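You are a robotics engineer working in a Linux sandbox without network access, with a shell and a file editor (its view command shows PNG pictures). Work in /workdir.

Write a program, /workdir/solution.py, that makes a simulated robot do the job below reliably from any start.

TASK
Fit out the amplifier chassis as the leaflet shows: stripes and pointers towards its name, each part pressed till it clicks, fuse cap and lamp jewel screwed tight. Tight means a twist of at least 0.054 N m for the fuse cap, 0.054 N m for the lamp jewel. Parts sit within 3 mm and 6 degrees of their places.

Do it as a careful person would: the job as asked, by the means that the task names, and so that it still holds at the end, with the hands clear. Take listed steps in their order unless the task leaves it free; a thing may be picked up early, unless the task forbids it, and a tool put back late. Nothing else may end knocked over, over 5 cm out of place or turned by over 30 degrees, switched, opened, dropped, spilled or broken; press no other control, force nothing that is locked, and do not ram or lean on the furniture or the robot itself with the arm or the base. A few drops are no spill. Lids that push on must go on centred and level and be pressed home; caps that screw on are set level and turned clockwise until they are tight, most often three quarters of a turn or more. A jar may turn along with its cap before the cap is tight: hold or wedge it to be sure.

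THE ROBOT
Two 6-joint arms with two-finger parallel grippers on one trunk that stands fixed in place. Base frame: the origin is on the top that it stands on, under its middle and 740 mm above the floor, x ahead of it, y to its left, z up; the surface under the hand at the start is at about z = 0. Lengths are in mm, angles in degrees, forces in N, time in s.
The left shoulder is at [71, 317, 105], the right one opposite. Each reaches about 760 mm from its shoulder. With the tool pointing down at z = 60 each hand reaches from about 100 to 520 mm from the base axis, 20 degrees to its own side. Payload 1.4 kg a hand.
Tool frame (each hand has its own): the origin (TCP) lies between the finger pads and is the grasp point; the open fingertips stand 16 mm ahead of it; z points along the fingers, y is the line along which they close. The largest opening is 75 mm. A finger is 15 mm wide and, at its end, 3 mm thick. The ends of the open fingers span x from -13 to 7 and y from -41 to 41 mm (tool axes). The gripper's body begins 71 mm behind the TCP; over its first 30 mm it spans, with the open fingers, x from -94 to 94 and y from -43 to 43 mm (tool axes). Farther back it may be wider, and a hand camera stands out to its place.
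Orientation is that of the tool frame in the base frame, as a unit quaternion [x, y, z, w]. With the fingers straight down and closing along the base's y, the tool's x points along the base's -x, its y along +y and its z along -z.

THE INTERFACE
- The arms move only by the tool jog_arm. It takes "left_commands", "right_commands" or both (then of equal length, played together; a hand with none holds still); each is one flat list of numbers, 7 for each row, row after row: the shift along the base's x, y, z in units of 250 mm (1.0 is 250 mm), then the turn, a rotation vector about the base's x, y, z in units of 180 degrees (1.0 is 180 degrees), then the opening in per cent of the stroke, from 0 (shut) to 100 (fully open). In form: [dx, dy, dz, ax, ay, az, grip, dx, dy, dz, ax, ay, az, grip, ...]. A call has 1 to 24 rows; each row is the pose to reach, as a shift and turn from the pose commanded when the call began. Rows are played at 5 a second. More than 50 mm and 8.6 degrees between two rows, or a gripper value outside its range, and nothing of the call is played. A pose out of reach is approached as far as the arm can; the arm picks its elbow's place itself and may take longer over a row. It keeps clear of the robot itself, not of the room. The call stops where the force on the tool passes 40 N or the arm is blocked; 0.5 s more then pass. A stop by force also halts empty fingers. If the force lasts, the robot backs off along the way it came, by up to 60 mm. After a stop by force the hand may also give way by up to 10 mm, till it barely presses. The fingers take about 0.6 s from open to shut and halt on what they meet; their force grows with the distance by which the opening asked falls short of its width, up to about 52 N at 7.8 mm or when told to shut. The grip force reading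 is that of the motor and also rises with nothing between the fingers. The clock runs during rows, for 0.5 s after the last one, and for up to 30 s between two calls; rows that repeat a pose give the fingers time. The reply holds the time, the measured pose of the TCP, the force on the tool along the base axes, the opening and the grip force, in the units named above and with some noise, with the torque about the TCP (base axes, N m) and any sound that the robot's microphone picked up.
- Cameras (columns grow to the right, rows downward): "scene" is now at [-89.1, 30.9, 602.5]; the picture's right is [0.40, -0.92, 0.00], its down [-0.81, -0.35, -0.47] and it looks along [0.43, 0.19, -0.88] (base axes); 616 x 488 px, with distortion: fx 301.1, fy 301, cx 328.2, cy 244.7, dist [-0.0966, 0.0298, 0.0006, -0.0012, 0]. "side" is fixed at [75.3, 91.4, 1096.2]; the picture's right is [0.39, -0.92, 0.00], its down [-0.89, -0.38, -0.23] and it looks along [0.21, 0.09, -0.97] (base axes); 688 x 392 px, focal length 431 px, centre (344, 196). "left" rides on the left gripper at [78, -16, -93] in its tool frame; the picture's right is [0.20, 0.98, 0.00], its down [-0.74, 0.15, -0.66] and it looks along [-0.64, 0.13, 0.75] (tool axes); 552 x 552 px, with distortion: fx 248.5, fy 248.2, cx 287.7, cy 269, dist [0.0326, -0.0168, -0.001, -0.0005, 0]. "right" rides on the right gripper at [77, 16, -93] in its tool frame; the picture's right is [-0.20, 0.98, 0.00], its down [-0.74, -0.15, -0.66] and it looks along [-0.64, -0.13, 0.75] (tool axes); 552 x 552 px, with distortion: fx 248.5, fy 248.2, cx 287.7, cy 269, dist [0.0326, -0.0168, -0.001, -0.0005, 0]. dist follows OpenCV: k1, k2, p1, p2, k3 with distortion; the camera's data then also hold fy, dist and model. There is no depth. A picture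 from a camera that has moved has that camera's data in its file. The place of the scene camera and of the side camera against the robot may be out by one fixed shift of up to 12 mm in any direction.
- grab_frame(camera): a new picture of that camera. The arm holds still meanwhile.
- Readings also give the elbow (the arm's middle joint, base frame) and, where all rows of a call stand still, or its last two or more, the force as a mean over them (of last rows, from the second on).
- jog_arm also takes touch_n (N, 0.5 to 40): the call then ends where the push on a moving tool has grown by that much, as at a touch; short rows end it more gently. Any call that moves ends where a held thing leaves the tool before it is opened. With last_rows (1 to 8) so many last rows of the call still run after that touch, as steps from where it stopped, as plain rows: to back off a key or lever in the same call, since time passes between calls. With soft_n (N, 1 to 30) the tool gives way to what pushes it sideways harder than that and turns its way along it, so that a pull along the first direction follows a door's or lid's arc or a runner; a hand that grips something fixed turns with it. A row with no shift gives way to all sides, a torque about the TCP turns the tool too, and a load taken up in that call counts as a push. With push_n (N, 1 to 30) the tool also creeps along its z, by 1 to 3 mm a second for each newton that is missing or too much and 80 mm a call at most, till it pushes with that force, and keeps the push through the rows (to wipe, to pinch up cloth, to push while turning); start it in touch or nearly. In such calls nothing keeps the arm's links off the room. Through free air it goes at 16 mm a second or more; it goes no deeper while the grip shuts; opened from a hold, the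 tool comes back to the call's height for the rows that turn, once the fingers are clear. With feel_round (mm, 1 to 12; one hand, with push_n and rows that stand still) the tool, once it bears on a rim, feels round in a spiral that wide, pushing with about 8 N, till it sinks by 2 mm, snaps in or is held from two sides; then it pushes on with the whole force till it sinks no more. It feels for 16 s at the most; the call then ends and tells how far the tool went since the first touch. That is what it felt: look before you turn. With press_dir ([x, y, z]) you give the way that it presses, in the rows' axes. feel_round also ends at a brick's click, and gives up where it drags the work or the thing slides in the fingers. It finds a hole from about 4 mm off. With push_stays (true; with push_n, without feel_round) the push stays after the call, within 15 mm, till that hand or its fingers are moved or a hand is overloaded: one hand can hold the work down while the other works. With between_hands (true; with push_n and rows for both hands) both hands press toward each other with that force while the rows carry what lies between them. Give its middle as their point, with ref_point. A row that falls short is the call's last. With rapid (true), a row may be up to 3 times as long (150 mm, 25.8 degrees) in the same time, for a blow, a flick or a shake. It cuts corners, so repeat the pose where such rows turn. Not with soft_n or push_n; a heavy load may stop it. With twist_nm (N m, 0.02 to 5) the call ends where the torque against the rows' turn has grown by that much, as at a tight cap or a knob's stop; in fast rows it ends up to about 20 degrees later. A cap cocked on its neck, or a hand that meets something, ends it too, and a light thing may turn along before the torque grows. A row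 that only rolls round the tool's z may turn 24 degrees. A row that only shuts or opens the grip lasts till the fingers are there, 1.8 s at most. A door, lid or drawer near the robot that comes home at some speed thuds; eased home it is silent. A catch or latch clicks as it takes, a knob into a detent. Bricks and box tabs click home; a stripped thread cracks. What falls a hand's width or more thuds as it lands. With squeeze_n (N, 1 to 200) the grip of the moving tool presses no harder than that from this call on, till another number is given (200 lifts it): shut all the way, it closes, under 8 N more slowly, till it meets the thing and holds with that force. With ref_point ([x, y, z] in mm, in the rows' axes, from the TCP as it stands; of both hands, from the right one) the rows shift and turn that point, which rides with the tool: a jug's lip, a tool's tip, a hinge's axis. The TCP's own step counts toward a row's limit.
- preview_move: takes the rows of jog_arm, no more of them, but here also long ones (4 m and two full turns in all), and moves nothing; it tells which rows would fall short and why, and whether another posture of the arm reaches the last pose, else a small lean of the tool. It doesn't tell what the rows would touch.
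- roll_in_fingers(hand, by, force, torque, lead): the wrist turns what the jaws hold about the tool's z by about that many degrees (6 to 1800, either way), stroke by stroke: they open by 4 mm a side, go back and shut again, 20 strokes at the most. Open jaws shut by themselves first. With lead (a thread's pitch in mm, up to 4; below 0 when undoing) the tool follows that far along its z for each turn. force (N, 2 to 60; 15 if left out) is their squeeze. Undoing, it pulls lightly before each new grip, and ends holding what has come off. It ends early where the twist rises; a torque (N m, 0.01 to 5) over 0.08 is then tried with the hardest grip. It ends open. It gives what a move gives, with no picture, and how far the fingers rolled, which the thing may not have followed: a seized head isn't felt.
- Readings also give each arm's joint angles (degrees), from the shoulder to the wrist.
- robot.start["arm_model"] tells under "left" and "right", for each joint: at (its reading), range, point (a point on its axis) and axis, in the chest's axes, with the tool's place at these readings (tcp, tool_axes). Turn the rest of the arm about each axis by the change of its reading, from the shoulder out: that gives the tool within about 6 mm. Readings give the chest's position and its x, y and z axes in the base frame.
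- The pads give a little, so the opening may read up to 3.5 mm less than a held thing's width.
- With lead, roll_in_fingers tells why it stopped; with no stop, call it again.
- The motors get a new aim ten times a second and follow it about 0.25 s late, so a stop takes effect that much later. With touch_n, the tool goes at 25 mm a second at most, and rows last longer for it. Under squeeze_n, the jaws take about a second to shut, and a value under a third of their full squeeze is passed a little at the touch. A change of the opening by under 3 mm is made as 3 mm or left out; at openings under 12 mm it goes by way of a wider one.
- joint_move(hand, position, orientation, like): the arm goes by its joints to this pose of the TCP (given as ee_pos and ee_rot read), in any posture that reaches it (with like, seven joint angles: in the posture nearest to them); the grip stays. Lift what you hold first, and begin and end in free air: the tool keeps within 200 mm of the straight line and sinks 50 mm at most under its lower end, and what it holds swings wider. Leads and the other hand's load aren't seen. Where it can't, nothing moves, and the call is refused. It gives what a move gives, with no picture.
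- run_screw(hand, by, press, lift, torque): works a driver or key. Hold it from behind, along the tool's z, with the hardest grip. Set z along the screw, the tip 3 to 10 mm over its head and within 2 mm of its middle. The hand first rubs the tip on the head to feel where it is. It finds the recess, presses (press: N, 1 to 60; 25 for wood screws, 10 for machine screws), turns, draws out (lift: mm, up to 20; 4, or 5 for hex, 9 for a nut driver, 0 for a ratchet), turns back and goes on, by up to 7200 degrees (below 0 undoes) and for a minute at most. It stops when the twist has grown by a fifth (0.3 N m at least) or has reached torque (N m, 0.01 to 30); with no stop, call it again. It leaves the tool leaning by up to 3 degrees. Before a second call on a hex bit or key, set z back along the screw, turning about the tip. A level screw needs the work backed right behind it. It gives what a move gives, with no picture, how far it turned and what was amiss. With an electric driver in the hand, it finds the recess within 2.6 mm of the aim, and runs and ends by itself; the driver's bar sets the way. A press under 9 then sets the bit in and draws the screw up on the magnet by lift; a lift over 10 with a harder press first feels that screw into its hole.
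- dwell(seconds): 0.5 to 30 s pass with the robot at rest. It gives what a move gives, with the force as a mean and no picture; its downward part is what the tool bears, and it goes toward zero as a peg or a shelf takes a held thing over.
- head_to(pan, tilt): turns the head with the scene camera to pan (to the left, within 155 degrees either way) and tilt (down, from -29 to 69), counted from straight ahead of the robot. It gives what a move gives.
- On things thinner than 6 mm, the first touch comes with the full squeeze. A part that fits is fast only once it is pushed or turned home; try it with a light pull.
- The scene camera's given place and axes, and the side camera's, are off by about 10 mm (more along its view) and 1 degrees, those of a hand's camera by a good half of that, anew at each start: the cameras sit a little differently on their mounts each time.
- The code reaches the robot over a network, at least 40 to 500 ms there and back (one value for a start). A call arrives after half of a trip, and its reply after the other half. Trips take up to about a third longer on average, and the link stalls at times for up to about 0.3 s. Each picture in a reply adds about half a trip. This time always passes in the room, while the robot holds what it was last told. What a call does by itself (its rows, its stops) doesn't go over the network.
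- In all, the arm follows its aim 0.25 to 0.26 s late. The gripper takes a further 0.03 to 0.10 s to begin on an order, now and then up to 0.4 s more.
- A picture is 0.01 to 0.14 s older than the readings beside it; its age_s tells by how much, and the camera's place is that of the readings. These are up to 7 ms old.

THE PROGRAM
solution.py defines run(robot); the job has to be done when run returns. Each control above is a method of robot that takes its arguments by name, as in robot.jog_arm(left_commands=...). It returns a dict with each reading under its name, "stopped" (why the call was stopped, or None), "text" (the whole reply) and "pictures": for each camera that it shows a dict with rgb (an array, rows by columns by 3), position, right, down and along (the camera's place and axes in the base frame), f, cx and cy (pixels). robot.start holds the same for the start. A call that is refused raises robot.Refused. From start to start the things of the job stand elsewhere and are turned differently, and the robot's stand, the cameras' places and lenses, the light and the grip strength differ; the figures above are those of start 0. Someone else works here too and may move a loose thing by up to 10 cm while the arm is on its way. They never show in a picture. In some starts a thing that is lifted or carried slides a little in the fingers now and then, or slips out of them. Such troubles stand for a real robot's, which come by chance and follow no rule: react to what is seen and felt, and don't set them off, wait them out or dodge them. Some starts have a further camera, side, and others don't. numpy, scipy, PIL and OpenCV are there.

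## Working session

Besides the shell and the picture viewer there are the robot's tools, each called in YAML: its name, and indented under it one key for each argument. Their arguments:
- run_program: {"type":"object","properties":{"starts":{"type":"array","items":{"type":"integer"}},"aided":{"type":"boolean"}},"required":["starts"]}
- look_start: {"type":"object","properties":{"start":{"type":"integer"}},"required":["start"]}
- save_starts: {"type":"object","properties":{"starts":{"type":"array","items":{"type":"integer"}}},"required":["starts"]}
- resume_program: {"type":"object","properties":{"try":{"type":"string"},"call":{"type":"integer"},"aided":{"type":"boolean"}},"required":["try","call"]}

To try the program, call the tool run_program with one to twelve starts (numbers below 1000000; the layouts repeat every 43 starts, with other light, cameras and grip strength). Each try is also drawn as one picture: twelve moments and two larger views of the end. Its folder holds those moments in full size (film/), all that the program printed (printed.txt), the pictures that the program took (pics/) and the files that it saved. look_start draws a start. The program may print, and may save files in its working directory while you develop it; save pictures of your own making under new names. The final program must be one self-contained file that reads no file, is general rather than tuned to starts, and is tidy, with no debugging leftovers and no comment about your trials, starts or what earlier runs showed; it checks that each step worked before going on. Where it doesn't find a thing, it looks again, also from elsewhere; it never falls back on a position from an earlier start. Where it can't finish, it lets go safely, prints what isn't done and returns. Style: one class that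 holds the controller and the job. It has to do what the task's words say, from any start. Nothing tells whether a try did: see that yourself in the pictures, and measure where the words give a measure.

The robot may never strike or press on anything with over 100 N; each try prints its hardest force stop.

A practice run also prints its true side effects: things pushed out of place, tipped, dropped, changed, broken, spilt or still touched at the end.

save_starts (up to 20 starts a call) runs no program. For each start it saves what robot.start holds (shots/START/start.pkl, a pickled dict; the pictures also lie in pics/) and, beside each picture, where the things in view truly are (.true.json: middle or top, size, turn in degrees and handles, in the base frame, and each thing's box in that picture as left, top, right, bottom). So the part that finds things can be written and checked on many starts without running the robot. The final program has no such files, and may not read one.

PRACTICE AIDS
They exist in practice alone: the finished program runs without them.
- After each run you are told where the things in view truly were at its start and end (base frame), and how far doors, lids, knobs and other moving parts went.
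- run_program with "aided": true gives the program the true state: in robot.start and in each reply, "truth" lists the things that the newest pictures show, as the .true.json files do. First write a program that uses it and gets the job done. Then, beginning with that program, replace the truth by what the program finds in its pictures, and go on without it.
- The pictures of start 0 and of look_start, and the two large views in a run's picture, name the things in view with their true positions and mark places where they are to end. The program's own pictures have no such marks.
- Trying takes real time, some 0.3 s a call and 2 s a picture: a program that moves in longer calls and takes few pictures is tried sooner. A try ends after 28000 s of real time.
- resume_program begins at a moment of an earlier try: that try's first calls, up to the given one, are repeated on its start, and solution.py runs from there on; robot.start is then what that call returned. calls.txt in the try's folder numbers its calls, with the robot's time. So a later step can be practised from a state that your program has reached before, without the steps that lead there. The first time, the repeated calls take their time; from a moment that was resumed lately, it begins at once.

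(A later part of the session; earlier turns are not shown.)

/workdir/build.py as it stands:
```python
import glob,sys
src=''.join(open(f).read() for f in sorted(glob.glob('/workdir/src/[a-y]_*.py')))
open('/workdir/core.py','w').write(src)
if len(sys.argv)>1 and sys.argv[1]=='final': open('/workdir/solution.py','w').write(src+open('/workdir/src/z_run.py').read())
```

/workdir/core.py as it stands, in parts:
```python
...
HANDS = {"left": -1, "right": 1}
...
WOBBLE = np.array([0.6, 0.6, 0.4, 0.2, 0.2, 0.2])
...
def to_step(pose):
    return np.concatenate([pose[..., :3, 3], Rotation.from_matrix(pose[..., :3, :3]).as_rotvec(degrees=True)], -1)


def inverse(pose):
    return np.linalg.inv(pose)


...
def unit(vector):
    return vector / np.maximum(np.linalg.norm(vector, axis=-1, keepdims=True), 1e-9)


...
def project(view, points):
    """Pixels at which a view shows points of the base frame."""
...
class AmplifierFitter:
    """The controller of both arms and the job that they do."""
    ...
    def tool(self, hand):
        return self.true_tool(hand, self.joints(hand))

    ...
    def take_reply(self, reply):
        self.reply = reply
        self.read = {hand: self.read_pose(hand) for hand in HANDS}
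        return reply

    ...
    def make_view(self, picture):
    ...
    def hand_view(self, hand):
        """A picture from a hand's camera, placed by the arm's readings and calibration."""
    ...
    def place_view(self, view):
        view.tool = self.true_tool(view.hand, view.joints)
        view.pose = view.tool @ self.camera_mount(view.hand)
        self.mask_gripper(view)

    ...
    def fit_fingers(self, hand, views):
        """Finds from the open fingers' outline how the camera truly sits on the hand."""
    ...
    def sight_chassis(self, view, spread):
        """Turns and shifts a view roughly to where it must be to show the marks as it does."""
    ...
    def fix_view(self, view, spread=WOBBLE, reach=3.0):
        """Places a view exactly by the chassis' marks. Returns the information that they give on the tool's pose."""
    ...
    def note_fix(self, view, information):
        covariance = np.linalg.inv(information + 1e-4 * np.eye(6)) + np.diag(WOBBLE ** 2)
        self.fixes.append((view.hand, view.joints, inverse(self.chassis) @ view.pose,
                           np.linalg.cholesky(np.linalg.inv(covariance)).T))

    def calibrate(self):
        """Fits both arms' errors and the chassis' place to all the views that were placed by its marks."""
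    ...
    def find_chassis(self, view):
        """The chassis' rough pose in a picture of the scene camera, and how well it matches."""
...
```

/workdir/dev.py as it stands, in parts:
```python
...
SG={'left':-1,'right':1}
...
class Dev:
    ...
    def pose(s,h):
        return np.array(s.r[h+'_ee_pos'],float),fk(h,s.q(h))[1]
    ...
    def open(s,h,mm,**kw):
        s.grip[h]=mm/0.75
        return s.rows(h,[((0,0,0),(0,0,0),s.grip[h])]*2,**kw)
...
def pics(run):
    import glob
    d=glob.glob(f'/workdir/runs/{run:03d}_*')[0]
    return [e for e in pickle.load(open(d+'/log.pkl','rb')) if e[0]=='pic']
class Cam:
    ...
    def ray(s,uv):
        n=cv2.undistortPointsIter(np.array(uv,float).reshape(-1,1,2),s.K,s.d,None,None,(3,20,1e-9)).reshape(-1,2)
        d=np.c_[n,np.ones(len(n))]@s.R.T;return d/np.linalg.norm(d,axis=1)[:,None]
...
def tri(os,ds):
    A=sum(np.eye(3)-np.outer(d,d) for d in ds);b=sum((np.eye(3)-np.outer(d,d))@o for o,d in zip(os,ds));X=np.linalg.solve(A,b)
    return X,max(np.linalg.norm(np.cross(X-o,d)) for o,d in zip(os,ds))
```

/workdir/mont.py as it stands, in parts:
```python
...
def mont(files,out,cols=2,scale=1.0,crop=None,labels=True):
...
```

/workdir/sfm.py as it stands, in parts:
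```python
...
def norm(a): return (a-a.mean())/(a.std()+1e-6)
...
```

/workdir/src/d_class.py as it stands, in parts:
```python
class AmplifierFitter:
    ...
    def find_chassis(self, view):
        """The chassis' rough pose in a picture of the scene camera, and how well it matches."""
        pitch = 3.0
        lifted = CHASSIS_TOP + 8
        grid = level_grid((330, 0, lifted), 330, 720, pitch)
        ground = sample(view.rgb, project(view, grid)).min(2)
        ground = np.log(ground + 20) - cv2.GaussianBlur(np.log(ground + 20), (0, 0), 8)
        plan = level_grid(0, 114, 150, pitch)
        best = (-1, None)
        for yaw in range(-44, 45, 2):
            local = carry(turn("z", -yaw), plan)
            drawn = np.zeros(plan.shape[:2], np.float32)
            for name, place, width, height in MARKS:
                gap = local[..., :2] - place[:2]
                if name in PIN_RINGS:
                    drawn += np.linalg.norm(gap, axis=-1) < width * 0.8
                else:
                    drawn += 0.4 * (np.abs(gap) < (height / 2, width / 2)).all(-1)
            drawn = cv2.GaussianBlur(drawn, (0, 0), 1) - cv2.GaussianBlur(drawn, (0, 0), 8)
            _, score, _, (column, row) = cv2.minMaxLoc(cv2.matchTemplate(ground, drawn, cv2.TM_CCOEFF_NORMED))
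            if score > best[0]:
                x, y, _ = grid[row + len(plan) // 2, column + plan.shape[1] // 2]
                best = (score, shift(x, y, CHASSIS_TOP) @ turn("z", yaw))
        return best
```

View /workdir/start0/pics/000_scene.png

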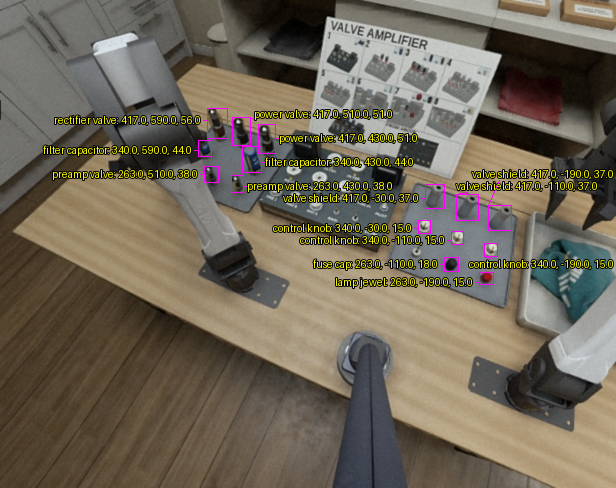

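```bash
cd /workdir; cat t1.py; cat mont.py; cat solution.py; ls shots/0 shots/0/pics; cat shots/0/pics/000_scene.true.json | head -c 2500; ls runs/*
```

```text
from core import *
import pickle,json,glob,time
np.set_printoptions(precision=2,suppress=True,linewidth=170)
o=[]
for s in range(43):
    d=pickle.load(open(f'shots/{s}/start.pkl','rb'));A=AmplifierFitter(SimpleNamespace(start=d))
    th=[t for f in glob.glob(f'shots/{s}/pics/*.true.json') for t in json.load(open(f))['things'] if t['name']=='control knob']
    kx,ky=th[0]['centre'][0],max(t['centre'][1] for t in th)
    sc,T=A.find_chassis(A.make_view(d['pictures']['scene']))
    o.append(f"{s}: {sc:.2f} {T[0,3]-kx:.0f},{T[1,3]-ky-230:.0f},{heading(T[:2,0]):.0f}")
print(' | '.join(o))
import sys,cv2,numpy as np
def mont(files,out,cols=2,scale=1.0,crop=None,labels=True):
    ims=[]
    for f in files:
        im=cv2.imread(f) if isinstance(f,str) else f
        if crop: im=im[crop[1]:crop[3],crop[0]:crop[2]]
        im=cv2.resize(im,None,fx=scale,fy=scale,interpolation=cv2.INTER_CUBIC)
        if labels and isinstance(f,str): cv2.putText(im,f[-28:],(2,12),0,0.4,(0,255,255),1)
        ims.append(im)
    h=max(i.shape[0] for i in ims); w=max(i.shape[1] for i in ims)
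    rows=(len(ims)+cols-1)//cols
    M=np.zeros((rows*h,cols*w,3),np.uint8)
    for k,i in enumerate(ims):
        r,c=divmod(k,cols); M[r*h:r*h+i.shape[0],c*w:c*w+i.shape[1]]=i
    cv2.imwrite(out,M)
if __name__=='__main__':
    out=sys.argv[1]; cols=int(sys.argv[2]); sc=float(sys.argv[3]); crop=None; fs=sys.argv[4:]
    if ',' in fs[0]: crop=[int(x) for x in fs[0].split(',')]; fs=fs[1:]
    mont(fs,out,cols,sc,crop)
import sys; sys.path.insert(0,'/workdir')
from dev import *
def run(robot):
    d=Dev(robot); rng=np.random.default_rng(0)
    d.go('left',[200,520,150],ori(20,10)); d.go('left',[200,150,150],ori(-40,0)); d.go('left',[150,130,110],ori(-110,0))
    d.go('right',[350,-250,150],ori(0,10)); d.go('right',[150,-160,110],ori(110,0))
    for h in SG:
        for mm in (75,55,35,15,0):
            d.open(h,mm);d.pic(h,f'open{mm}');print(h,d.r[h+'_opening'])
        d.open(h,40)
    d.go('right',[200,-160,150],ori(60,20));d.go('left',[260,60,170],ori(0,0,0,-10))
    d.go('right',[260,-60,190],ori(90,55));d.pic('right','side')
    d.go('left',[260,60,170],ori(-90,10));d.pic('right','side')
    d.go('right',[260,-200,150],ori(20,10))
    d.open('left',75)
    # dither test
    h='left';d.go(h,[320,220,130],ori(-10,10));d.jm(h,[320,220,130],ori(-10,10))
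    cp,cR=np.array([320,220,130.]),ori(-10,10)
    def play(poses):
        nonlocal cp,cR
        d.rows(h,[(p-cp,Rot.from_matrix(R@cR.T).as_rotvec(),100) for p,R in poses]);cp,cR=poses[-1]
    for name,amps in [('none',[0,0]),('wait',[0]*12),('d1',[.6,.6,-.5,-.5,.4,.4,-.3,-.3,.2,.2,-.1,-.1,0]),('d2',[.9,-.8,.7,-.6,.5,-.4,.3,-.2,.1,0]),('d3',list(np.repeat([.8,-.65,.55,-.45,.38,-.31,.25,-.19,.13,-.07],2))+[0])]:
        E=[];EQ=[]
        for i in range(6):
            p=np.array([320,220,130.])+rng.uniform(-12,12,3);R=ori(-10+rng.uniform(-3,3),10+rng.uniform(-3,3));q=ik(h,p,R)
            play([(p,R)]+[fk(h,q+a*np.array([1,1,-1,1,1,1])) for a in amps])
            E.append(np.array(d.r[h+'_ee_pos'])-p);EQ.append(d.q(h)-q)
            if name in('none','d3'): d.pic(h,name)
        print(name,'mean',np.mean(E,0),'std',np.std(E,0),'q',np.mean(EQ,0),np.std(EQ,0))
    print('still',np.array([robot.dwell(seconds=0.5)['left_ee_pos'] for i in range(5)]).ravel())
    d.save()
shots/0:
pics
start.pkl

shots/0/pics:
000_left.json
000_left.png
000_left.true.json
000_right.json
000_right.png
000_right.true.json
000_scene.json
000_scene.png
000_scene.true.json
000_side.json
000_side.png
000_side.true.json
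{"time_s": 0.0, "things": [{"name": "filter capacitor", "centre": [340.0, 590.0, 44.0], "size": [33.0, 33.0, 74.0], "yaw": -87.0, "tilt": 0, "foot_top_z": [7.0, 81.0], "box": [198, 140, 211, 156]}, {"name": "filter capacitor", "centre": [340.0, 430.0, 44.0], "size": [33.0, 33.0, 74.0], "yaw": -80.0, "tilt": 0, "foot_top_z": [7.0, 81.0], "box": [242, 146, 261, 172]}, {"name": "rectifier valve", "centre": [417.0, 590.0, 56.0], "size": [39.0, 39.0, 98.0], "yaw": -83.0, "tilt": 0, "foot_top_z": [7.0, 105.0], "box": [207, 108, 227, 138]}, {"name": "power valve", "centre": [417.0, 510.0, 51.0], "size": [32.0, 32.0, 88.0], "yaw": -97.0, "tilt": 0, "foot_top_z": [7.0, 95.0], "box": [232, 117, 250, 145]}, {"name": "power valve", "centre": [417.0, 430.0, 51.0], "size": [32.0, 32.0, 88.0], "yaw": -95.0, "tilt": 0, "foot_top_z": [7.0, 95.0], "box": [258, 124, 275, 153]}, {"name": "preamp valve", "centre": [263.0, 590.0, 38.0], "size": [21.0, 21.0, 58.0], "yaw": -81.0, "tilt": 0, "foot_top_z": [9.0, 67.0]}, {"name": "preamp valve", "centre": [263.0, 510.0, 38.0], "size": [21.0, 21.0, 58.0], "yaw": -102.0, "tilt": 0, "foot_top_z": [9.0, 67.0], "box": [204, 166, 218, 182]}, {"name": "preamp valve", "centre": [263.0, 430.0, 38.0], "size": [21.0, 21.0, 58.0], "yaw": -82.0, "tilt": 0, "foot_top_z": [9.0, 67.0], "box": [231, 175, 243, 192]}, {"name": "valve shield", "centre": [417.0, -30.0, 37.0], "size": [27.0, 27.0, 64.0], "yaw": -83.0, "tilt": 0, "foot_top_z": [5.0, 70.0], "box": [425, 184, 444, 208]}, {"name": "valve shield", "centre": [417.0, -110.0, 37.0], "size": [27.0, 27.0, 64.0], "yaw": -91.0, "tilt": 0, "foot_top_z": [5.0, 70.0], "box": [456, 194, 478, 220]}, {"name": "valve shield", "centre": [417.0, -190.0, 37.0], "size": [27.0, 27.0, 64.0], "yaw": -95.0, "tilt": 0, "foot_top_z":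 [5.0, 70.0], "box": [488, 205, 511, 230]}, {"name": "control knob", "centre": [340.0, -30.0, 15.0], "size": [27.0, 27.0, 20.0], "yaw": -95.0, "tilt": 0, "foot_top_z": [5.0, 25.0], "box": [418, 220, 430, 233]}, {"name": "control knob", "centre": [340.0, -110.0, 15.0], "size": [27.0, 27.0, 20.0], "yaw": -96.0, "tilt": 0, "foot_top_z": [5.0, 25.0], "box": [451, 231, 463, 244]}, {"name": "control knob", "centre": [340.0, -190.0, 15.0], "size": [27.0, 27.0, 20.0], "yaw": -91.0, "tilt": 0, "foot_top_z": [5.0, 25.0], "box": [484, 243, 497, 256]}, {"name": "fuse cap", "centre": [263.0, -110.0, 18.0], "size": [22.0, 22.0, 25.0], "yaw": -90.0, "tilt": 0, "foot_top_z": [5.0, 30.0], "box": [444, 25runs/002_start1:
pics

runs/005_start0:
calls.txt
film
film.png
log.pkl
pics
printed.txt
solution.py

runs/006_start0:
calls.txt
film
film.png
log.pkl
pics
printed.txt
solution.py

runs/007_start0:
calls.txt
film
film.png
log.pkl
pics
printed.txt
solution.py
```

```bash
cd /workdir; python3 - <<'E'
s=open('src/d_class.py').read()
old=s[s.index("            _, score, _, (column, row) = cv2.minMaxLoc"):s.index("            if score > best[0]:")]
new='''            _, score, _, (column, row) = cv2.minMaxLoc(
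                cv2.matchTemplate(ground, drawn, cv2.TM_CCOEFF) / np.linalg.norm(drawn) / contrast)
'''
s=s.replace(old,new)
s=s.replace('''        best = (-1, None)
        for yaw in range(-44''','''        window = np.ones(plan.shape[:2], np.float32)
        contrast = np.sqrt(cv2.matchTemplate(ground ** 2, window, cv2.TM_CCORR) + 0.01 * window.size)
        best = (-1, None)
        for yaw in range(-44''')
open('src/d_class.py','w').write(s)
E
python3 build.py; time python3 t1.py
python3 - <<'E'
import sys; sys.path.insert(0,'/workdir')
from dev import *
P=pics(6)
for i,e in enumerate(P): print(i,e[1],e[2],np.round(e[3]['position']),e[4][e[1]+'_opening'] if e[1] in SG else '')
p=pickle.load(open('poses6.pkl','rb'));print(type(p), list(p.keys())[:40] if isinstance(p,dict) else len(p))
E
```

```text
0: 0.55 -7,-2,0 | 1: 0.49 11,11,2 | 2: 0.54 -1,17,0 | 3: 0.49 19,8,0 | 4: 0.48 5,25,0 | 5: 0.52 5,7,0 | 6: 0.39 38,3,-2 | 7: 0.47 10,14,0 | 8: 0.48 -13,1,0 | 9: 0.49 13,-9,0 | 10: 0.40 5,3,0 | 11: 0.47 -1,-7,2 | 12: 0.51 -10,-2,0 | 13: 0.46 17,14,0 | 14: 0.49 11,3,0 | 15: 0.40 23,-3,0 | 16: 0.58 1,4,0 | 17: 0.47 29,-5,0 | 18: 0.45 26,10,2 | 19: 0.49 20,-17,0 | 20: 0.45 8,-6,-2 | 21: 0.48 13,7,2 | 22: 0.45 16,21,2 | 23: 0.45 26,7,-2 | 24: 0.47 7,-1,2 | 25: 0.47 -10,-17,0 | 26: 0.49 26,3,2 | 27: 0.48 -10,-2,0 | 28: 0.51 8,12,2 | 29: 0.50 7,9,0 | 30: 0.49 11,-4,0 | 31: 0.49 2,-6,0 | 32: 0.47 -4,-12,0 | 33: 0.48 -4,4,-2 | 34: 0.51 -1,5,2 | 35: 0.48 10,3,-2 | 36: 0.49 5,2,0 | 37: 0.49 1,-2,2 | 38: 0.47 8,-4,0 | 39: 0.51 8,16,0 | 40: 0.48 11,15,2 | 41: 0.48 -1,15,0 | 42: 0.43 26,-1,2
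0 left ltray [137. 482. 229.] 74.9
1 left ltray [215. 473. 228.] 74.9
2 left ltray [296. 474. 214.] 74.9
3 left ltray [363. 477. 200.] 74.9
4 left ltray [301. 473. 211.] 74.9
5 left ltray [219. 497. 230.] 74.9
6 left chassis [170. 282. 244.] 74.9
7 left chassis [197. 247. 243.] 74.9
8 left chassis [212. 207. 237.] 74.9
9 left chassis [199. 158. 235.] 74.9
10 left chassis [248. 149. 220.] 74.9
11 left chassis [282. 184. 219.] 74.9
12 left chassis [293. 229. 220.] 74.9
13 left chassis [293. 193. 238.] 74.9
14 left chassis [276. 245. 235.] 74.9
15 left chassis [351. 239. 233.] 74.9
16 left chassis [394. 225. 233.] 74.9
17 left chassis [306. 184. 222.] 74.9
18 left chassis [232. 201. 269.] 74.9
19 left chassis [170. 198. 256.] 74.9
20 left chassis [220. 185. 195.] 74.9
21 left chassis [202. 240. 181.] 74.9
22 left chassis [181. 185. 177.] 74.9
23 left chassis [181. 114. 179.] 74.9
24 left chassis [249. 125. 187.] 74.9
25 left chassis [263. 198. 184.] 74.9
26 left chassis [292. 200. 169.] 74.9
27 left chassis [253. 242. 177.] 74.9
28 left chassis [187. 188. 152.] 74.9
29 left chassis [220. 215. 191.] 74.9
30 left chassis [222. 154. 183.] 74.9
31 left chassis [223. 181. 193.] 74.9
32 left open50 [222. 232. 240.] 50.2
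33 left open30 [223. 232. 240.] 30.0
34 left open20 [223. 232. 240.] 20.1
35 left open6 [223. 232. 240.] 5.9
36 left open0 [223. 232. 240.] 0.0
37 right right [ 242. -151.  218.] 74.9
38 right right [ 300. -129.  202.] 74.9
39 right right [328. -65. 182.] 74.9
40 right right [185. -90. 202.] 74.9
41 right right [196. -70. 197.] 74.9
42 right right [207.  -7. 221.] 74.9
43 right right [233.  42. 203.] 74.9
44 right right [171.  60. 198.] 74.9
45 right right [284.  70. 204.] 74.9
46 right right [209. -34. 218.] 74.9
<class 'dict'> [6, 7, 8, 9, 10, 11, 12, 13, 14, 15, 16, 18, 19, 20, 21, 22, 23, 24, 25, 26, 27, 28, 29, 30, 31]
real	0m11.026s
user	0m10.921s
sys	0m0.312s
```

```bash
cd /workdir; cat > t2.py <<'E'
from core import *
import pickle,time,dev
np.set_printoptions(precision=2,suppress=True,linewidth=170)
d=pickle.load(open('shots/0/start.pkl','rb'))
P=dev.pics(6);P6=pickle.load(open('poses6.pkl','rb'))
rb=SimpleNamespace(start=d);A=AmplifierFitter(rb)
def hv(i):
    e=P[i];A.take_reply(e[4]);rb.grab_frame=lambda camera:{'pictures':{camera:e[3]}}
    return A.hand_view(e[1])
A.chassis=A.find_chassis(A.make_view(d['pictures']['scene']))[1]
for h,ii in (('left',[6,8,12]),('right',[42,43,44])):
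    t=time.time();print(h,A.fit_fingers(h,[hv(i) for i in ii]),A.finger_fix[h][0],time.time()-t)
A.calibrate()
first={'left':1,'right':1}
for i in [7,9,12,43,44,45,6,8,10,11,13,14,15,16,18,19,20,21,22,23,24,25,26,27,28,29,30,31,42,46]:
    t=time.time();v=hv(i);pred=v.tool.copy()
    sp=np.array([12,12,12,3,3,3.]) if first[v.hand] else np.array([2,2,2,.6,.6,.6])
    A.sight_chassis(v,sp);inf=A.fix_view(v,sp);inf=A.fix_view(v,sp,2.0)
    if v.marks>=5:
        A.note_fix(v,inf);first[v.hand]=0;r=A.calibrate()
    print(i,v.hand,v.marks,to_step(inverse(pred)@v.tool),to_step(A.chassis)[[0,1,5]],round(time.time()-t,2))
for h in HANDS: print(A.calibration[h])
v=hv(8);im=v.rgb.copy();im[v.free==0]=im[v.free==0]*.6+[0,80,0];cv2.imwrite('v/a.png',im[...,::-1])
E
python3 t2.py
```

```text
left 0.740663336552418 [ 0.51 -1.91 -0.28  0.11  0.28 -0.16] 0.209014892578125
right 0.67951840670828 [ 1.39  6.08  4.47  0.05  0.11 -0.57] 0.18098783493041992
7 left 15 [ 3.48  2.17 -2.44 -1.43  1.48  1.02] [330.65 200.12   0.51] 1.06
9 left 15 [-0.18  2.44 -0.34 -0.49  0.13 -0.09] [326.39 202.59   0.55] 0.63
12 left 7 [-1.54 -1.37  0.35  0.41 -0.15  0.34] [325.62 202.27   0.93] 0.6
43 right 11 [ 6.5  -2.36  0.6   2.68  1.9  -4.14] [323.99 197.89  -0.01] 1.25
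44 right 12 [-1.53 -0.19  0.47  0.22 -0.08 -0.04] [323.92 197.79  -0.05] 0.7
45 right 9 [-0.26  1.84 -1.9  -0.17 -0.44 -0.45] [323.91 197.41  -0.08] 0.66
6 left 12 [ 0.62  0.67  0.26  0.27 -0.   -0.06] [324.28 197.15  -0.11] 0.66
8 left 21 [ 0.51 -0.07 -0.2  -0.21  0.05 -0.02] [324.27 197.09  -0.11] 0.74
10 left 10 [-0.1  -1.18  0.07 -0.27  0.06  0.33] [324.64 196.82  -0.14] 0.65
11 left 9 [ 0.03 -0.34 -0.08 -0.15  0.01  0.24] [324.56 196.89  -0.14] 0.68
13 left 13 [-0.26  0.72  0.51 -0.07 -0.07  0.21] [324.99 196.66  -0.19] 0.68
14 left 13 [-0.25 -0.44  0.17 -0.    0.   -0.27] [325.26 196.47  -0.21] 0.68
15 left 13 [-0.15 -1.05  0.25  0.3   0.01 -0.18] [325.21 196.29  -0.19] 0.67
16 left 14 [-1.96 -0.59 -0.03  0.35 -0.2   0.05] [325.23 196.17  -0.19] 0.71
18 left 12 [-0.23  1.08 -0.08 -0.21 -0.11 -0.01] [325.24 196.22  -0.19] 0.68
19 left 19 [-0.33 -0.11  0.16 -0.06 -0.07 -0.08] [325.19 196.29  -0.19] 0.73
20 left 16 [-0.57 -0.57  0.03 -0.01 -0.05  0.19] [325.18 196.32  -0.19] 0.71
21 left 10 [-0.19 -1.19  0.16  0.2   0.07  0.1 ] [325.02 196.53  -0.18] 0.72
22 left 13 [-0.61  0.08  0.07  0.07  0.16 -0.31] [324.99 196.53  -0.18] 0.67
23 left 14 [-2.44 -0.28  0.05  0.   -0.38 -0.03] [324.96 196.82  -0.19] 0.71
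24 left 11 [-0.74 -0.39  0.4  -0.01 -0.14  0.13] [325.13 196.79  -0.22] 0.65
25 left 11 [-0.07 -0.55  0.13  0.06  0.04  0.07] [325.11 196.78  -0.21] 0.76
26 left 7 [ 0.02 -0.47  0.04 -0.02  0.15  0.13] [325.02 196.78  -0.2 ] 0.66
27 left 10 [-0.46 -0.56 -0.52  0.54 -0.02 -0.03] [324.92 196.75  -0.18] 0.64
28 left 11 [-0.85  0.7   0.7  -0.21  0.26 -0.16] [324.68 196.91  -0.16] 0.69
29 left 16 [-0.21 -1.02  0.14 -0.03 -0.22  0.1 ] [324.59 197.1   -0.15] 0.69
30 left 13 [-0.76  0.39  0.33  0.07  0.17 -0.12] [324.52 197.14  -0.15] 0.68
31 left 16 [-0.12 -0.55  0.21 -0.07  0.03  0.13] [324.53 197.15  -0.15] 0.65
42 right 7 [ 0.3   0.56 -0.8  -0.18  0.14  0.17] [324.78 197.67  -0.01] 0.62
46 right 7 [ 0.14  0.57 -0.27 -0.17  0.02  0.26] [324.93 198.02   0.08] 0.62
[ 1.16 -0.7   0.91  2.16  1.65  0.3   0.79 -1.95 -0.8  -0.02  0.48 -0.27  0.71 -0.02  5.56  1.13]
[ 1.05  0.7   0.24  2.53  2.71 -2.05  1.37  6.1   4.46  0.03  0.07 -0.55 -0.36  1.01  5.05  3.72][ WARN:0@22.254] global loadsave.cpp:1063 imwrite_ Unsupported depth image for selected encoder is fallbacked to CV_8U.
```

```bash
cd /workdir; python3 - <<'E'
import dev,mont,cv2
P=dev.pics(6)
mont.mont([P[i][3]['rgb'][::-1,::-1,::-1] for i in (0,1,2,38,40,8)],'v/a.png',3,1.0)
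E
```

```text
(no output)
```

View /workdir/v/a.png

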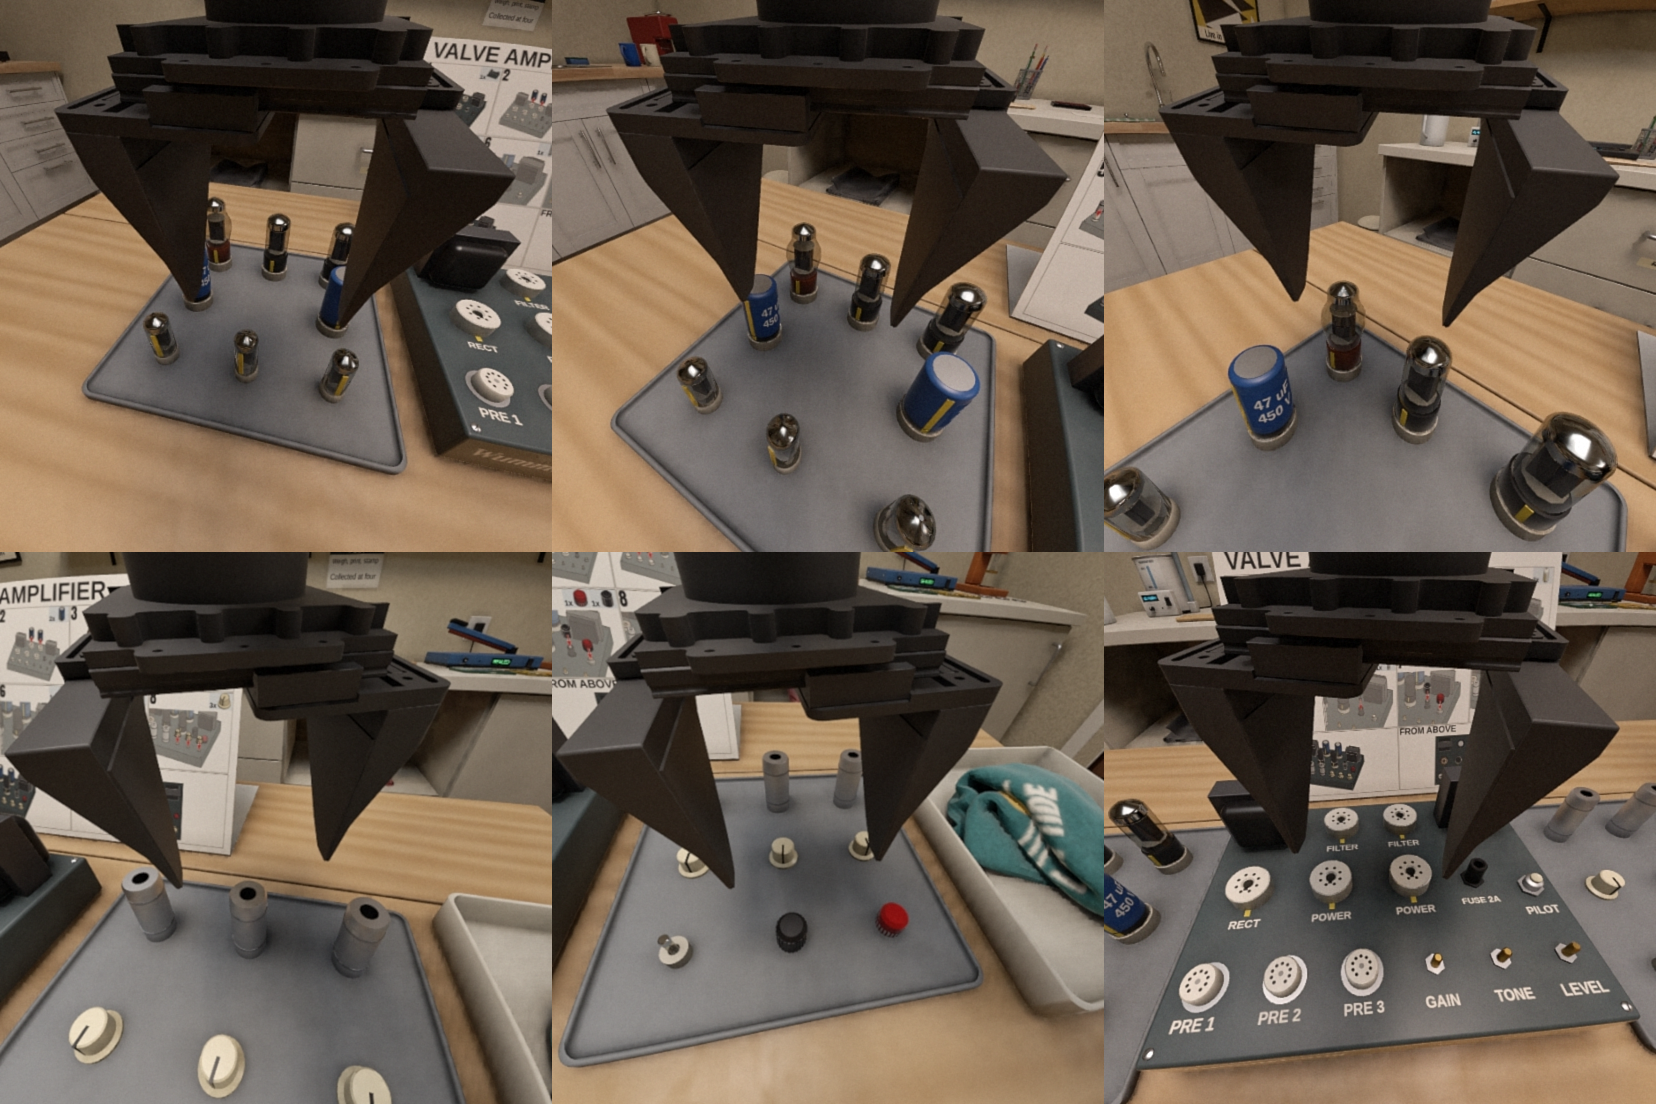

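```bash
cd /workdir; cat > t3.py <<'E'
exec(open('t2.py').read().replace("    print(i,v.hand","    if 0:print(i,v.hand"))
V={}
for i in list(range(0,32))+list(range(37,47)):
    v=hv(i);sp=np.array([2,2,2,.6,.6,.6])
    A.sight_chassis(v,sp);A.fix_view(v,sp);A.fix_view(v,WOBBLE*2,2.0)
    if v.marks<4: A.place_view(v)
    v.pose=inverse(A.chassis)@v.pose;v.tool=inverse(A.chassis)@v.tool;v.rgb=v.rgb.astype(np.uint8);v.gradients=v.grey=v.free=None;V[i]=v
pickle.dump(V,open('views6.pkl','wb'))
E
python3 t3.py 2>/dev/null | tail -2
cat > vis.py <<'E'
from core import *
import pickle,mont
np.set_printoptions(precision=2,suppress=True,linewidth=170)
def vcam(v,C,half,res=None,n=300,up=(0,0,1)):
    """virtual camera at the view's place, looking at C; returns picture and projector"""
    C=np.array(C,float);o=v.pose[:3,3];z=unit(C-o);x=unit(np.cross(z,up));y=np.cross(z,x)
    g=(np.arange(n)-(n-1)/2)*2*half/n
    P=C+g[None,:,None]*x+g[:,None,None]*y
    uv=project(v,P).astype(np.float32);im=cv2.remap(np.ascontiguousarray(v.rgb).astype(np.uint8),uv[...,0],uv[...,1],cv2.INTER_CUBIC)
    D=np.linalg.norm(C-o)
    def pr(X):
        d=np.asarray(X,float)-o;return np.stack([d@x,d@y],-1)/(d@z)[...,None]*D*n/(2*half)+(n-1)/2
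    pr.ray=lambda u:(o,unit(C+(u[0]-(n-1)/2)*2*half/n*x+(u[1]-(n-1)/2)*2*half/n*y-o))
    return np.ascontiguousarray(im[...,::-1]),pr
def dots(im,p,c=(0,255,0)):
    for u in np.reshape(p,(-1,2)):
        if 0<=u[0]<im.shape[1]-1 and 0<=u[1]<im.shape[0]-1: im[int(round(u[1])),int(round(u[0]))]=c
def circ(x,y,z,r,n=40):
    a=np.linspace(0,2*np.pi,n,endpoint=False);return np.c_[x+r*np.cos(a),y+r*np.sin(a),a*0+z]
def box(x0,x1,y0,y1,z0,z1,n=30):
    c=np.array([(x,y,z) for x in(x0,x1) for y in (y0,y1) for z in (z0,z1)],float)
    return np.concatenate([np.linspace(c[i],c[i^b],n) for i in range(8) for b in(1,2,4) if i<i^b])
def lab(im,t): cv2.putText(im,str(t),(2,12),0,0.4,(0,255,255),1);return im
def gain(im,g=0.6): return (255*(im/255.)**g).astype(np.uint8)
E
python3 - <<'E'
from vis import *
V=pickle.load(open('views6.pkl','rb'))
ims=[]
for C in [(0,-83,8),(-12,-129,8),(-70,-78,8),(-70,70,6)]:
  for i in ({-83:(9,10,24,43,45),-129:(9,23,42,43,45),-78:(9,23,30,42,44),70:(7,21,28,29,12)}[C[1]]):
    im,pr=vcam(V[i],C,24,n=280);ims.append(lab(gain(im),i))
    dots(im,pr(np.linspace((C[0],C[1],0),(C[0],C[1],25),6)),(0,0,255))
mont.mont(ims,'v/a.png',5)
E
```

```text
[ 1.16 -0.7   0.91  2.16  1.65  0.3   0.79 -1.95 -0.8  -0.02  0.48 -0.27  0.71 -0.02  5.56  1.13]
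[ 1.05  0.7   0.24  2.53  2.71 -2.05  1.37  6.1   4.46  0.03  0.07 -0.55 -0.36  1.01  5.05  3.72]
```

View /workdir/v/a.png

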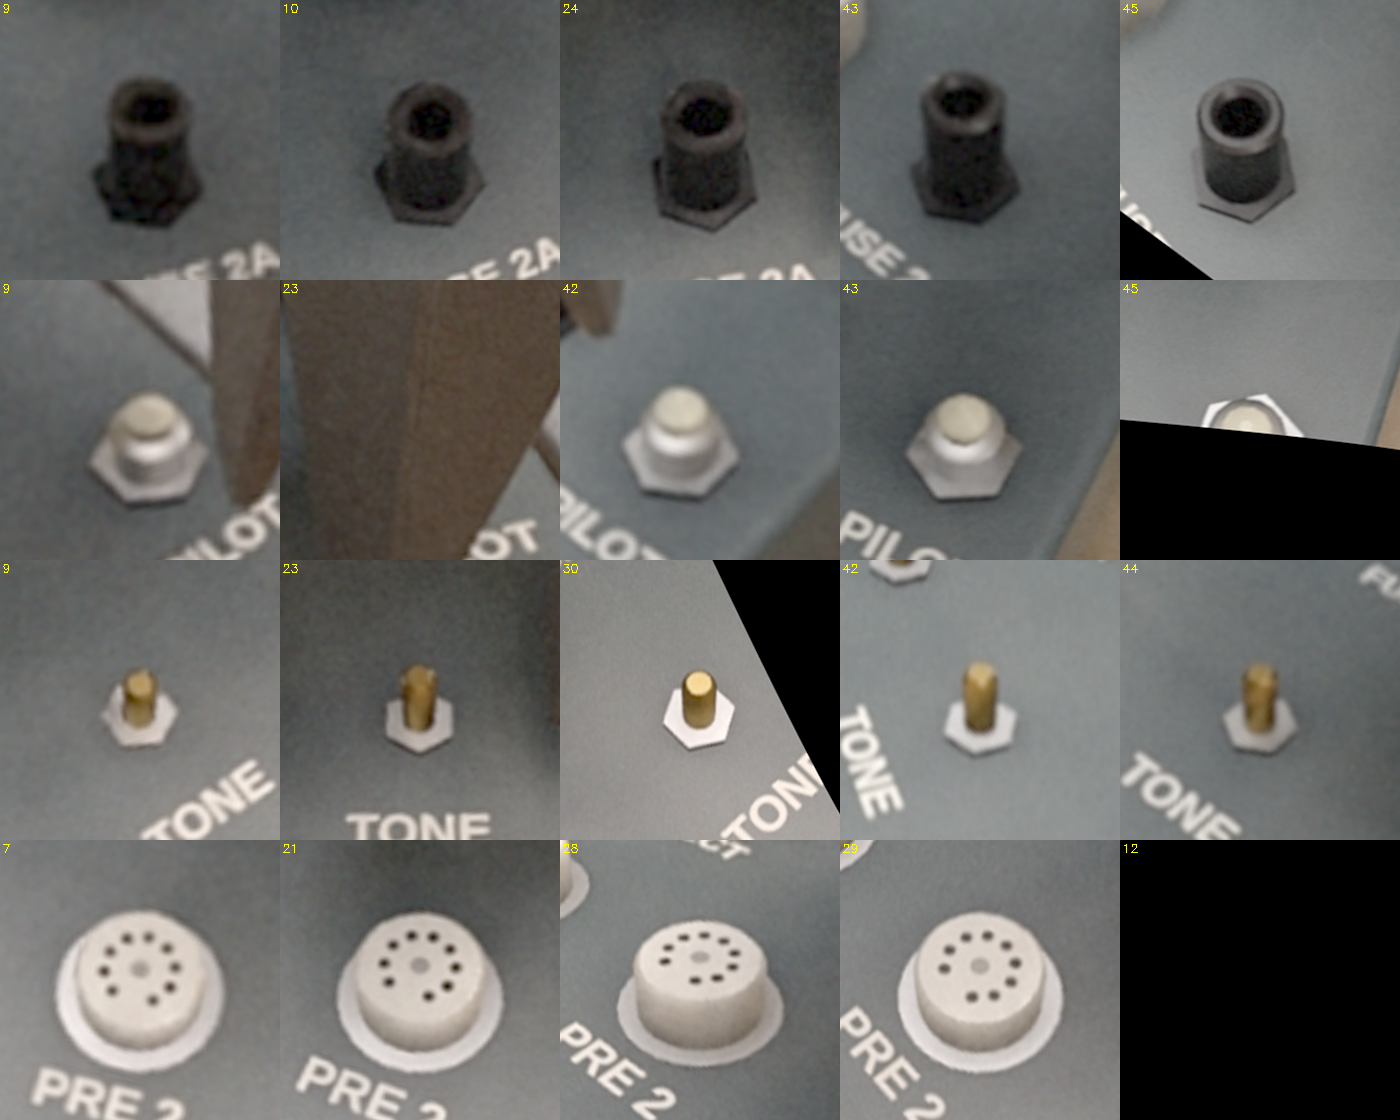

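```bash
cd /workdir; python3 - <<'E'
from vis import *
import dev
V=pickle.load(open('views6.pkl','rb'))
for C,obs in [((0,-83,8),{9:(149,109),10:(149,119),24:(144,116),43:(123,103),45:(120,116)}),((-12,-129,8),{9:(149,135),42:(121,129),43:(123,137)}),((-12,-129,8),{9:(149,179),42:(121,175),43:(124,175)}),((-70,-78,8),{9:(140,124),30:(139,123),42:(141,112),44:(141,113)})]:
    r=[vcam(V[i],C,24,n=280)[1].ray(u) for i,u in obs.items()];print(dev.tri(*zip(*r)))
ims=[]
B=[box(-109,109,-148,148,-50,0),box(42,102,72,142,0,55),box(42,102,-142,-72,0,55),box(-100,130,170,450,-50,-42),box(-100,130,-450,-170,-50,-42)]
for i in (0,6,10,16,38,43):
    im=cv2.resize(gain(V[i].rgb[...,::-1]),None,fx=1,fy=1)
    for b in B: dots(im,project(V[i],b))
    ims.append(lab(np.ascontiguousarray(im[::-1,::-1]),i))
mont.mont(ims,'v/a.png',3)
E
```

```text
(array([ -3.95, -83.06,  20.47]), np.float64(0.15531921091516476))
(array([ -15.79, -127.98,   13.38]), np.float64(0.11895490035654879))
(array([ -15.99, -128.09,    1.54]), np.float64(0.2030523303651751))
(array([-69.87, -78.01,  14.66]), np.float64(0.21646654268618623))
```

View /workdir/v/a.png

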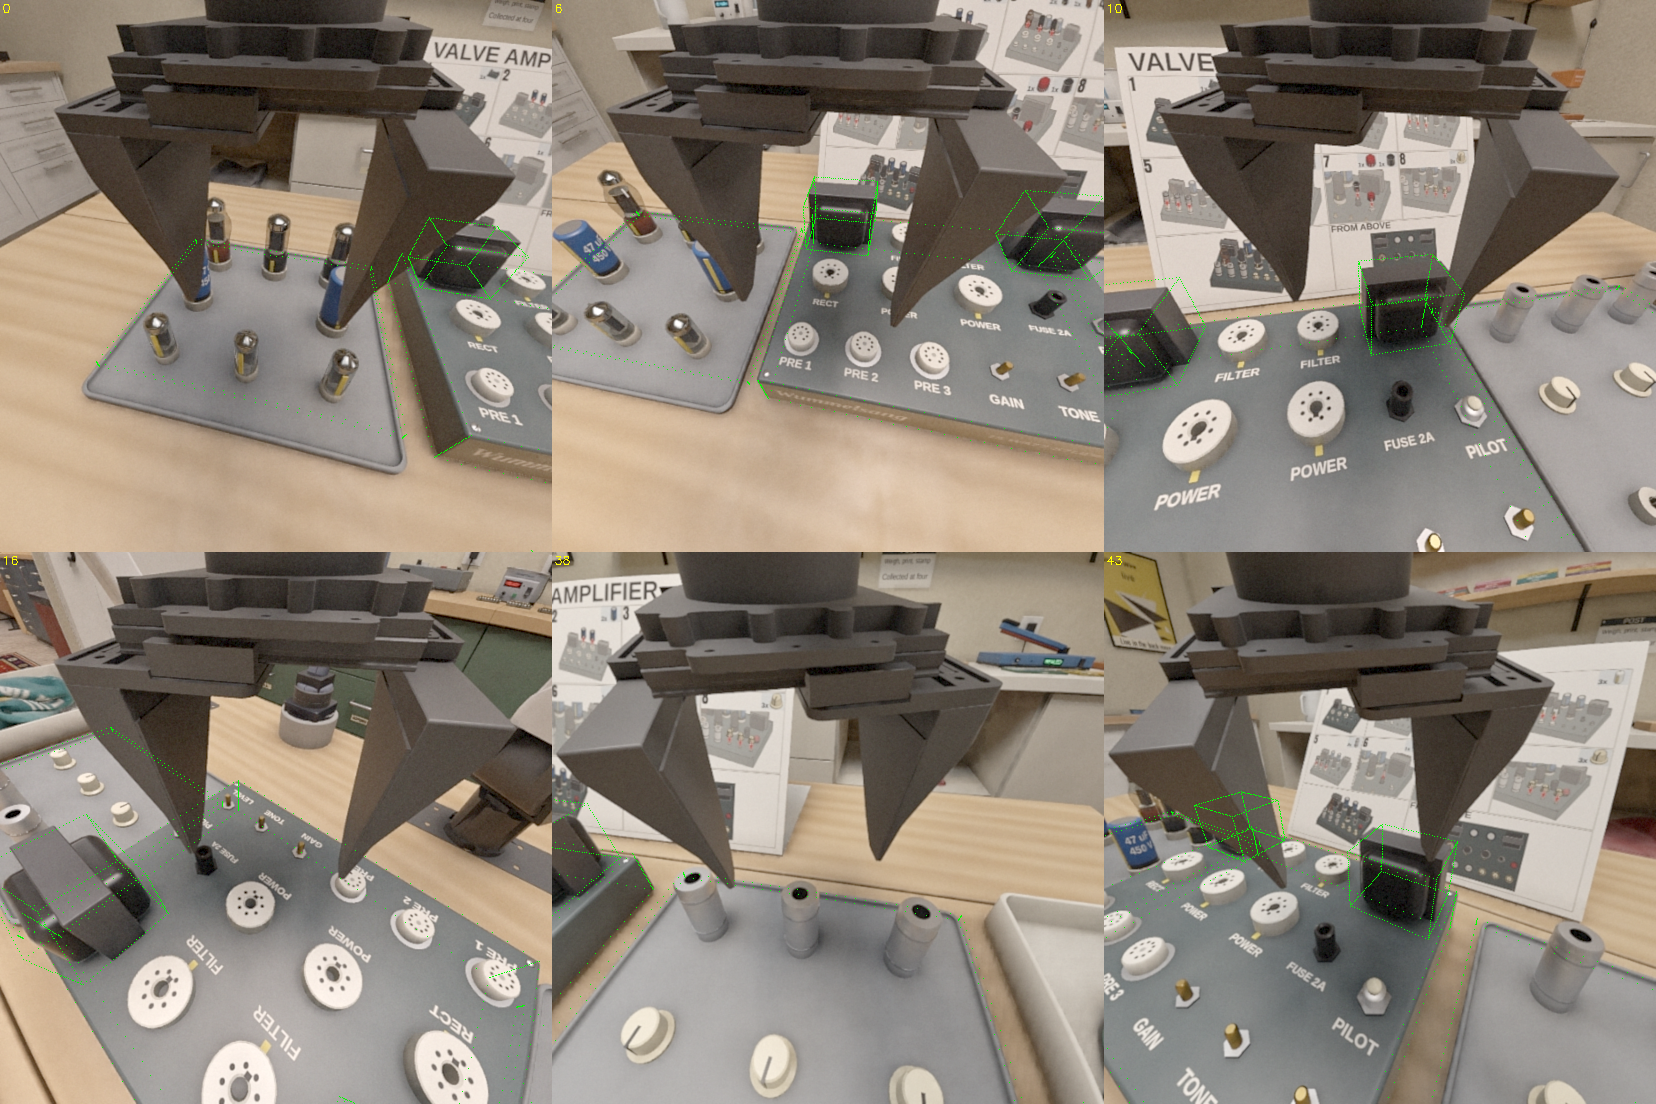

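```bash
cd /workdir; cat >> vis.py <<'E'
def ray(v,u):
    K=np.array([[v.focal[0],0,v.centre[0]],[0,v.focal[1],v.centre[1]],[0,0,1]])
    n=cv2.undistortPointsIter(np.array(u,float).reshape(-1,1,2),K,np.array(v.dist,float),None,None,(3,20,1e-9)).reshape(2)
    return v.pose[:3,3],unit(v.pose[:3,:3]@[*n,1])
def onz(v,u,z):
    o,d=ray(v,u);return o+d*(z-o[2])/d[2]
E
python3 - <<'E'
from vis import *
import dev
V=pickle.load(open('views6.pkl','rb'))
f=lambda x,y:(551-x,551-y)
for i,u,z in [(0,(83,390),-41),(0,(405,470),-41),(6,(243,228),-41),(6,(177,410),-41),(38,(400,360),-41),(43,(380,372),-41),(43,(482,365),-50),(43,(184,286),-50),(10,(72,307),-50),(38,(230,301),-50),(38,(445,345),-10),(38,(440,355),-10),(40,(8,508),-41),(40,(428,425),-41)]:
    print(i,u,onz(V[i],f(*u),z))
print(dev.tri(*zip(ray(V[43],f(548,89)),ray(V[38],f(257,23)))))
print(dev.tri(*zip(ray(V[10],f(12,47)),ray(V[0],f(425,37)))))
print(dev.tri(*zip(ray(V[38],f(447,343)),ray(V[40],f(375,204)))))
E
python3 mont.py v/a.png 4 0.66 $(for s in 1 6 10 15 20 28 32 42; do echo shots/$s/pics/000_scene.png; done)
```

```text
0 (83, 390) [-126.44  441.07  -41.  ]
0 (405, 470) [-125.86  176.61  -41.  ]
6 (243, 228) [127.5  179.22 -41.  ]
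6 (177, 410) [-126.04  176.25  -41.  ]
38 (400, 360) [ 130.67 -441.94  -41.  ]
43 (380, 372) [ 124.64 -177.4   -41.  ]
43 (482, 365) [ 201.03 -270.72  -50.  ]
43 (184, 286) [173.34 149.91 -50.  ]
10 (72, 307) [200.86 153.95 -50.  ]
38 (230, 301) [ 187.85 -262.14  -50.  ]
38 (445, 345) [ 127.98 -465.94  -10.  ]
38 (440, 355) [ 116.43 -458.07  -10.  ]
40 (8, 508) [-126.75 -178.67  -41.  ]
40 (428, 425) [-123.86 -442.65  -41.  ]
(array([ 338.01, -265.15,  214.  ]), np.float64(3.6028722421900956))
(array([330.76, 159.04, 217.44]), np.float64(0.7494703621153824))
(array([ 108.81, -475.68,    1.83]), np.float64(19.383391734226123))
```

View /workdir/v/a.png

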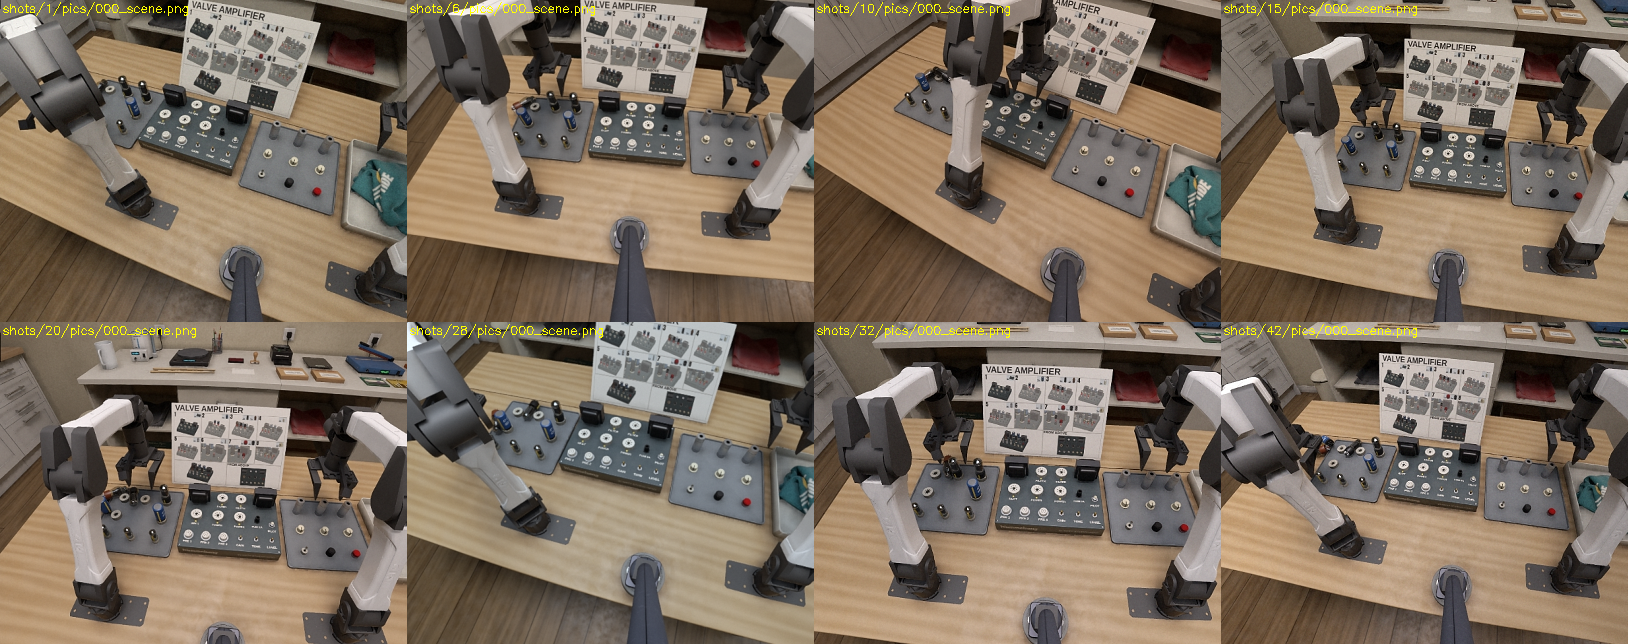

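```bash
cd /workdir; python3 - <<'E'
from vis import *
import dev
V=pickle.load(open('views6.pkl','rb'))
f=lambda x,y:(551-x,551-y)
for i,u,z in [(38,(140,325),20),(38,(248,336),20),(38,(368,358),20),(40,(240,372),-20),(40,(341,361),-25),(1,(397,374),31),(2,(153,361),31)]:
    print(i,u,onz(V[i],f(*u),z))
E
```

```text
38 (140, 325) [  76.27 -232.5    20.  ]
38 (248, 336) [  80.8 -310.6   20. ]
38 (368, 358) [  78.13 -389.99   20.  ]
40 (240, 372) [ -76.59 -311.18  -20.  ]
40 (341, 361) [ -76.12 -389.17  -25.  ]
1 (397, 374) [  2.42 230.83  31.  ]
2 (153, 361) [  5.94 391.87  31.  ]
```

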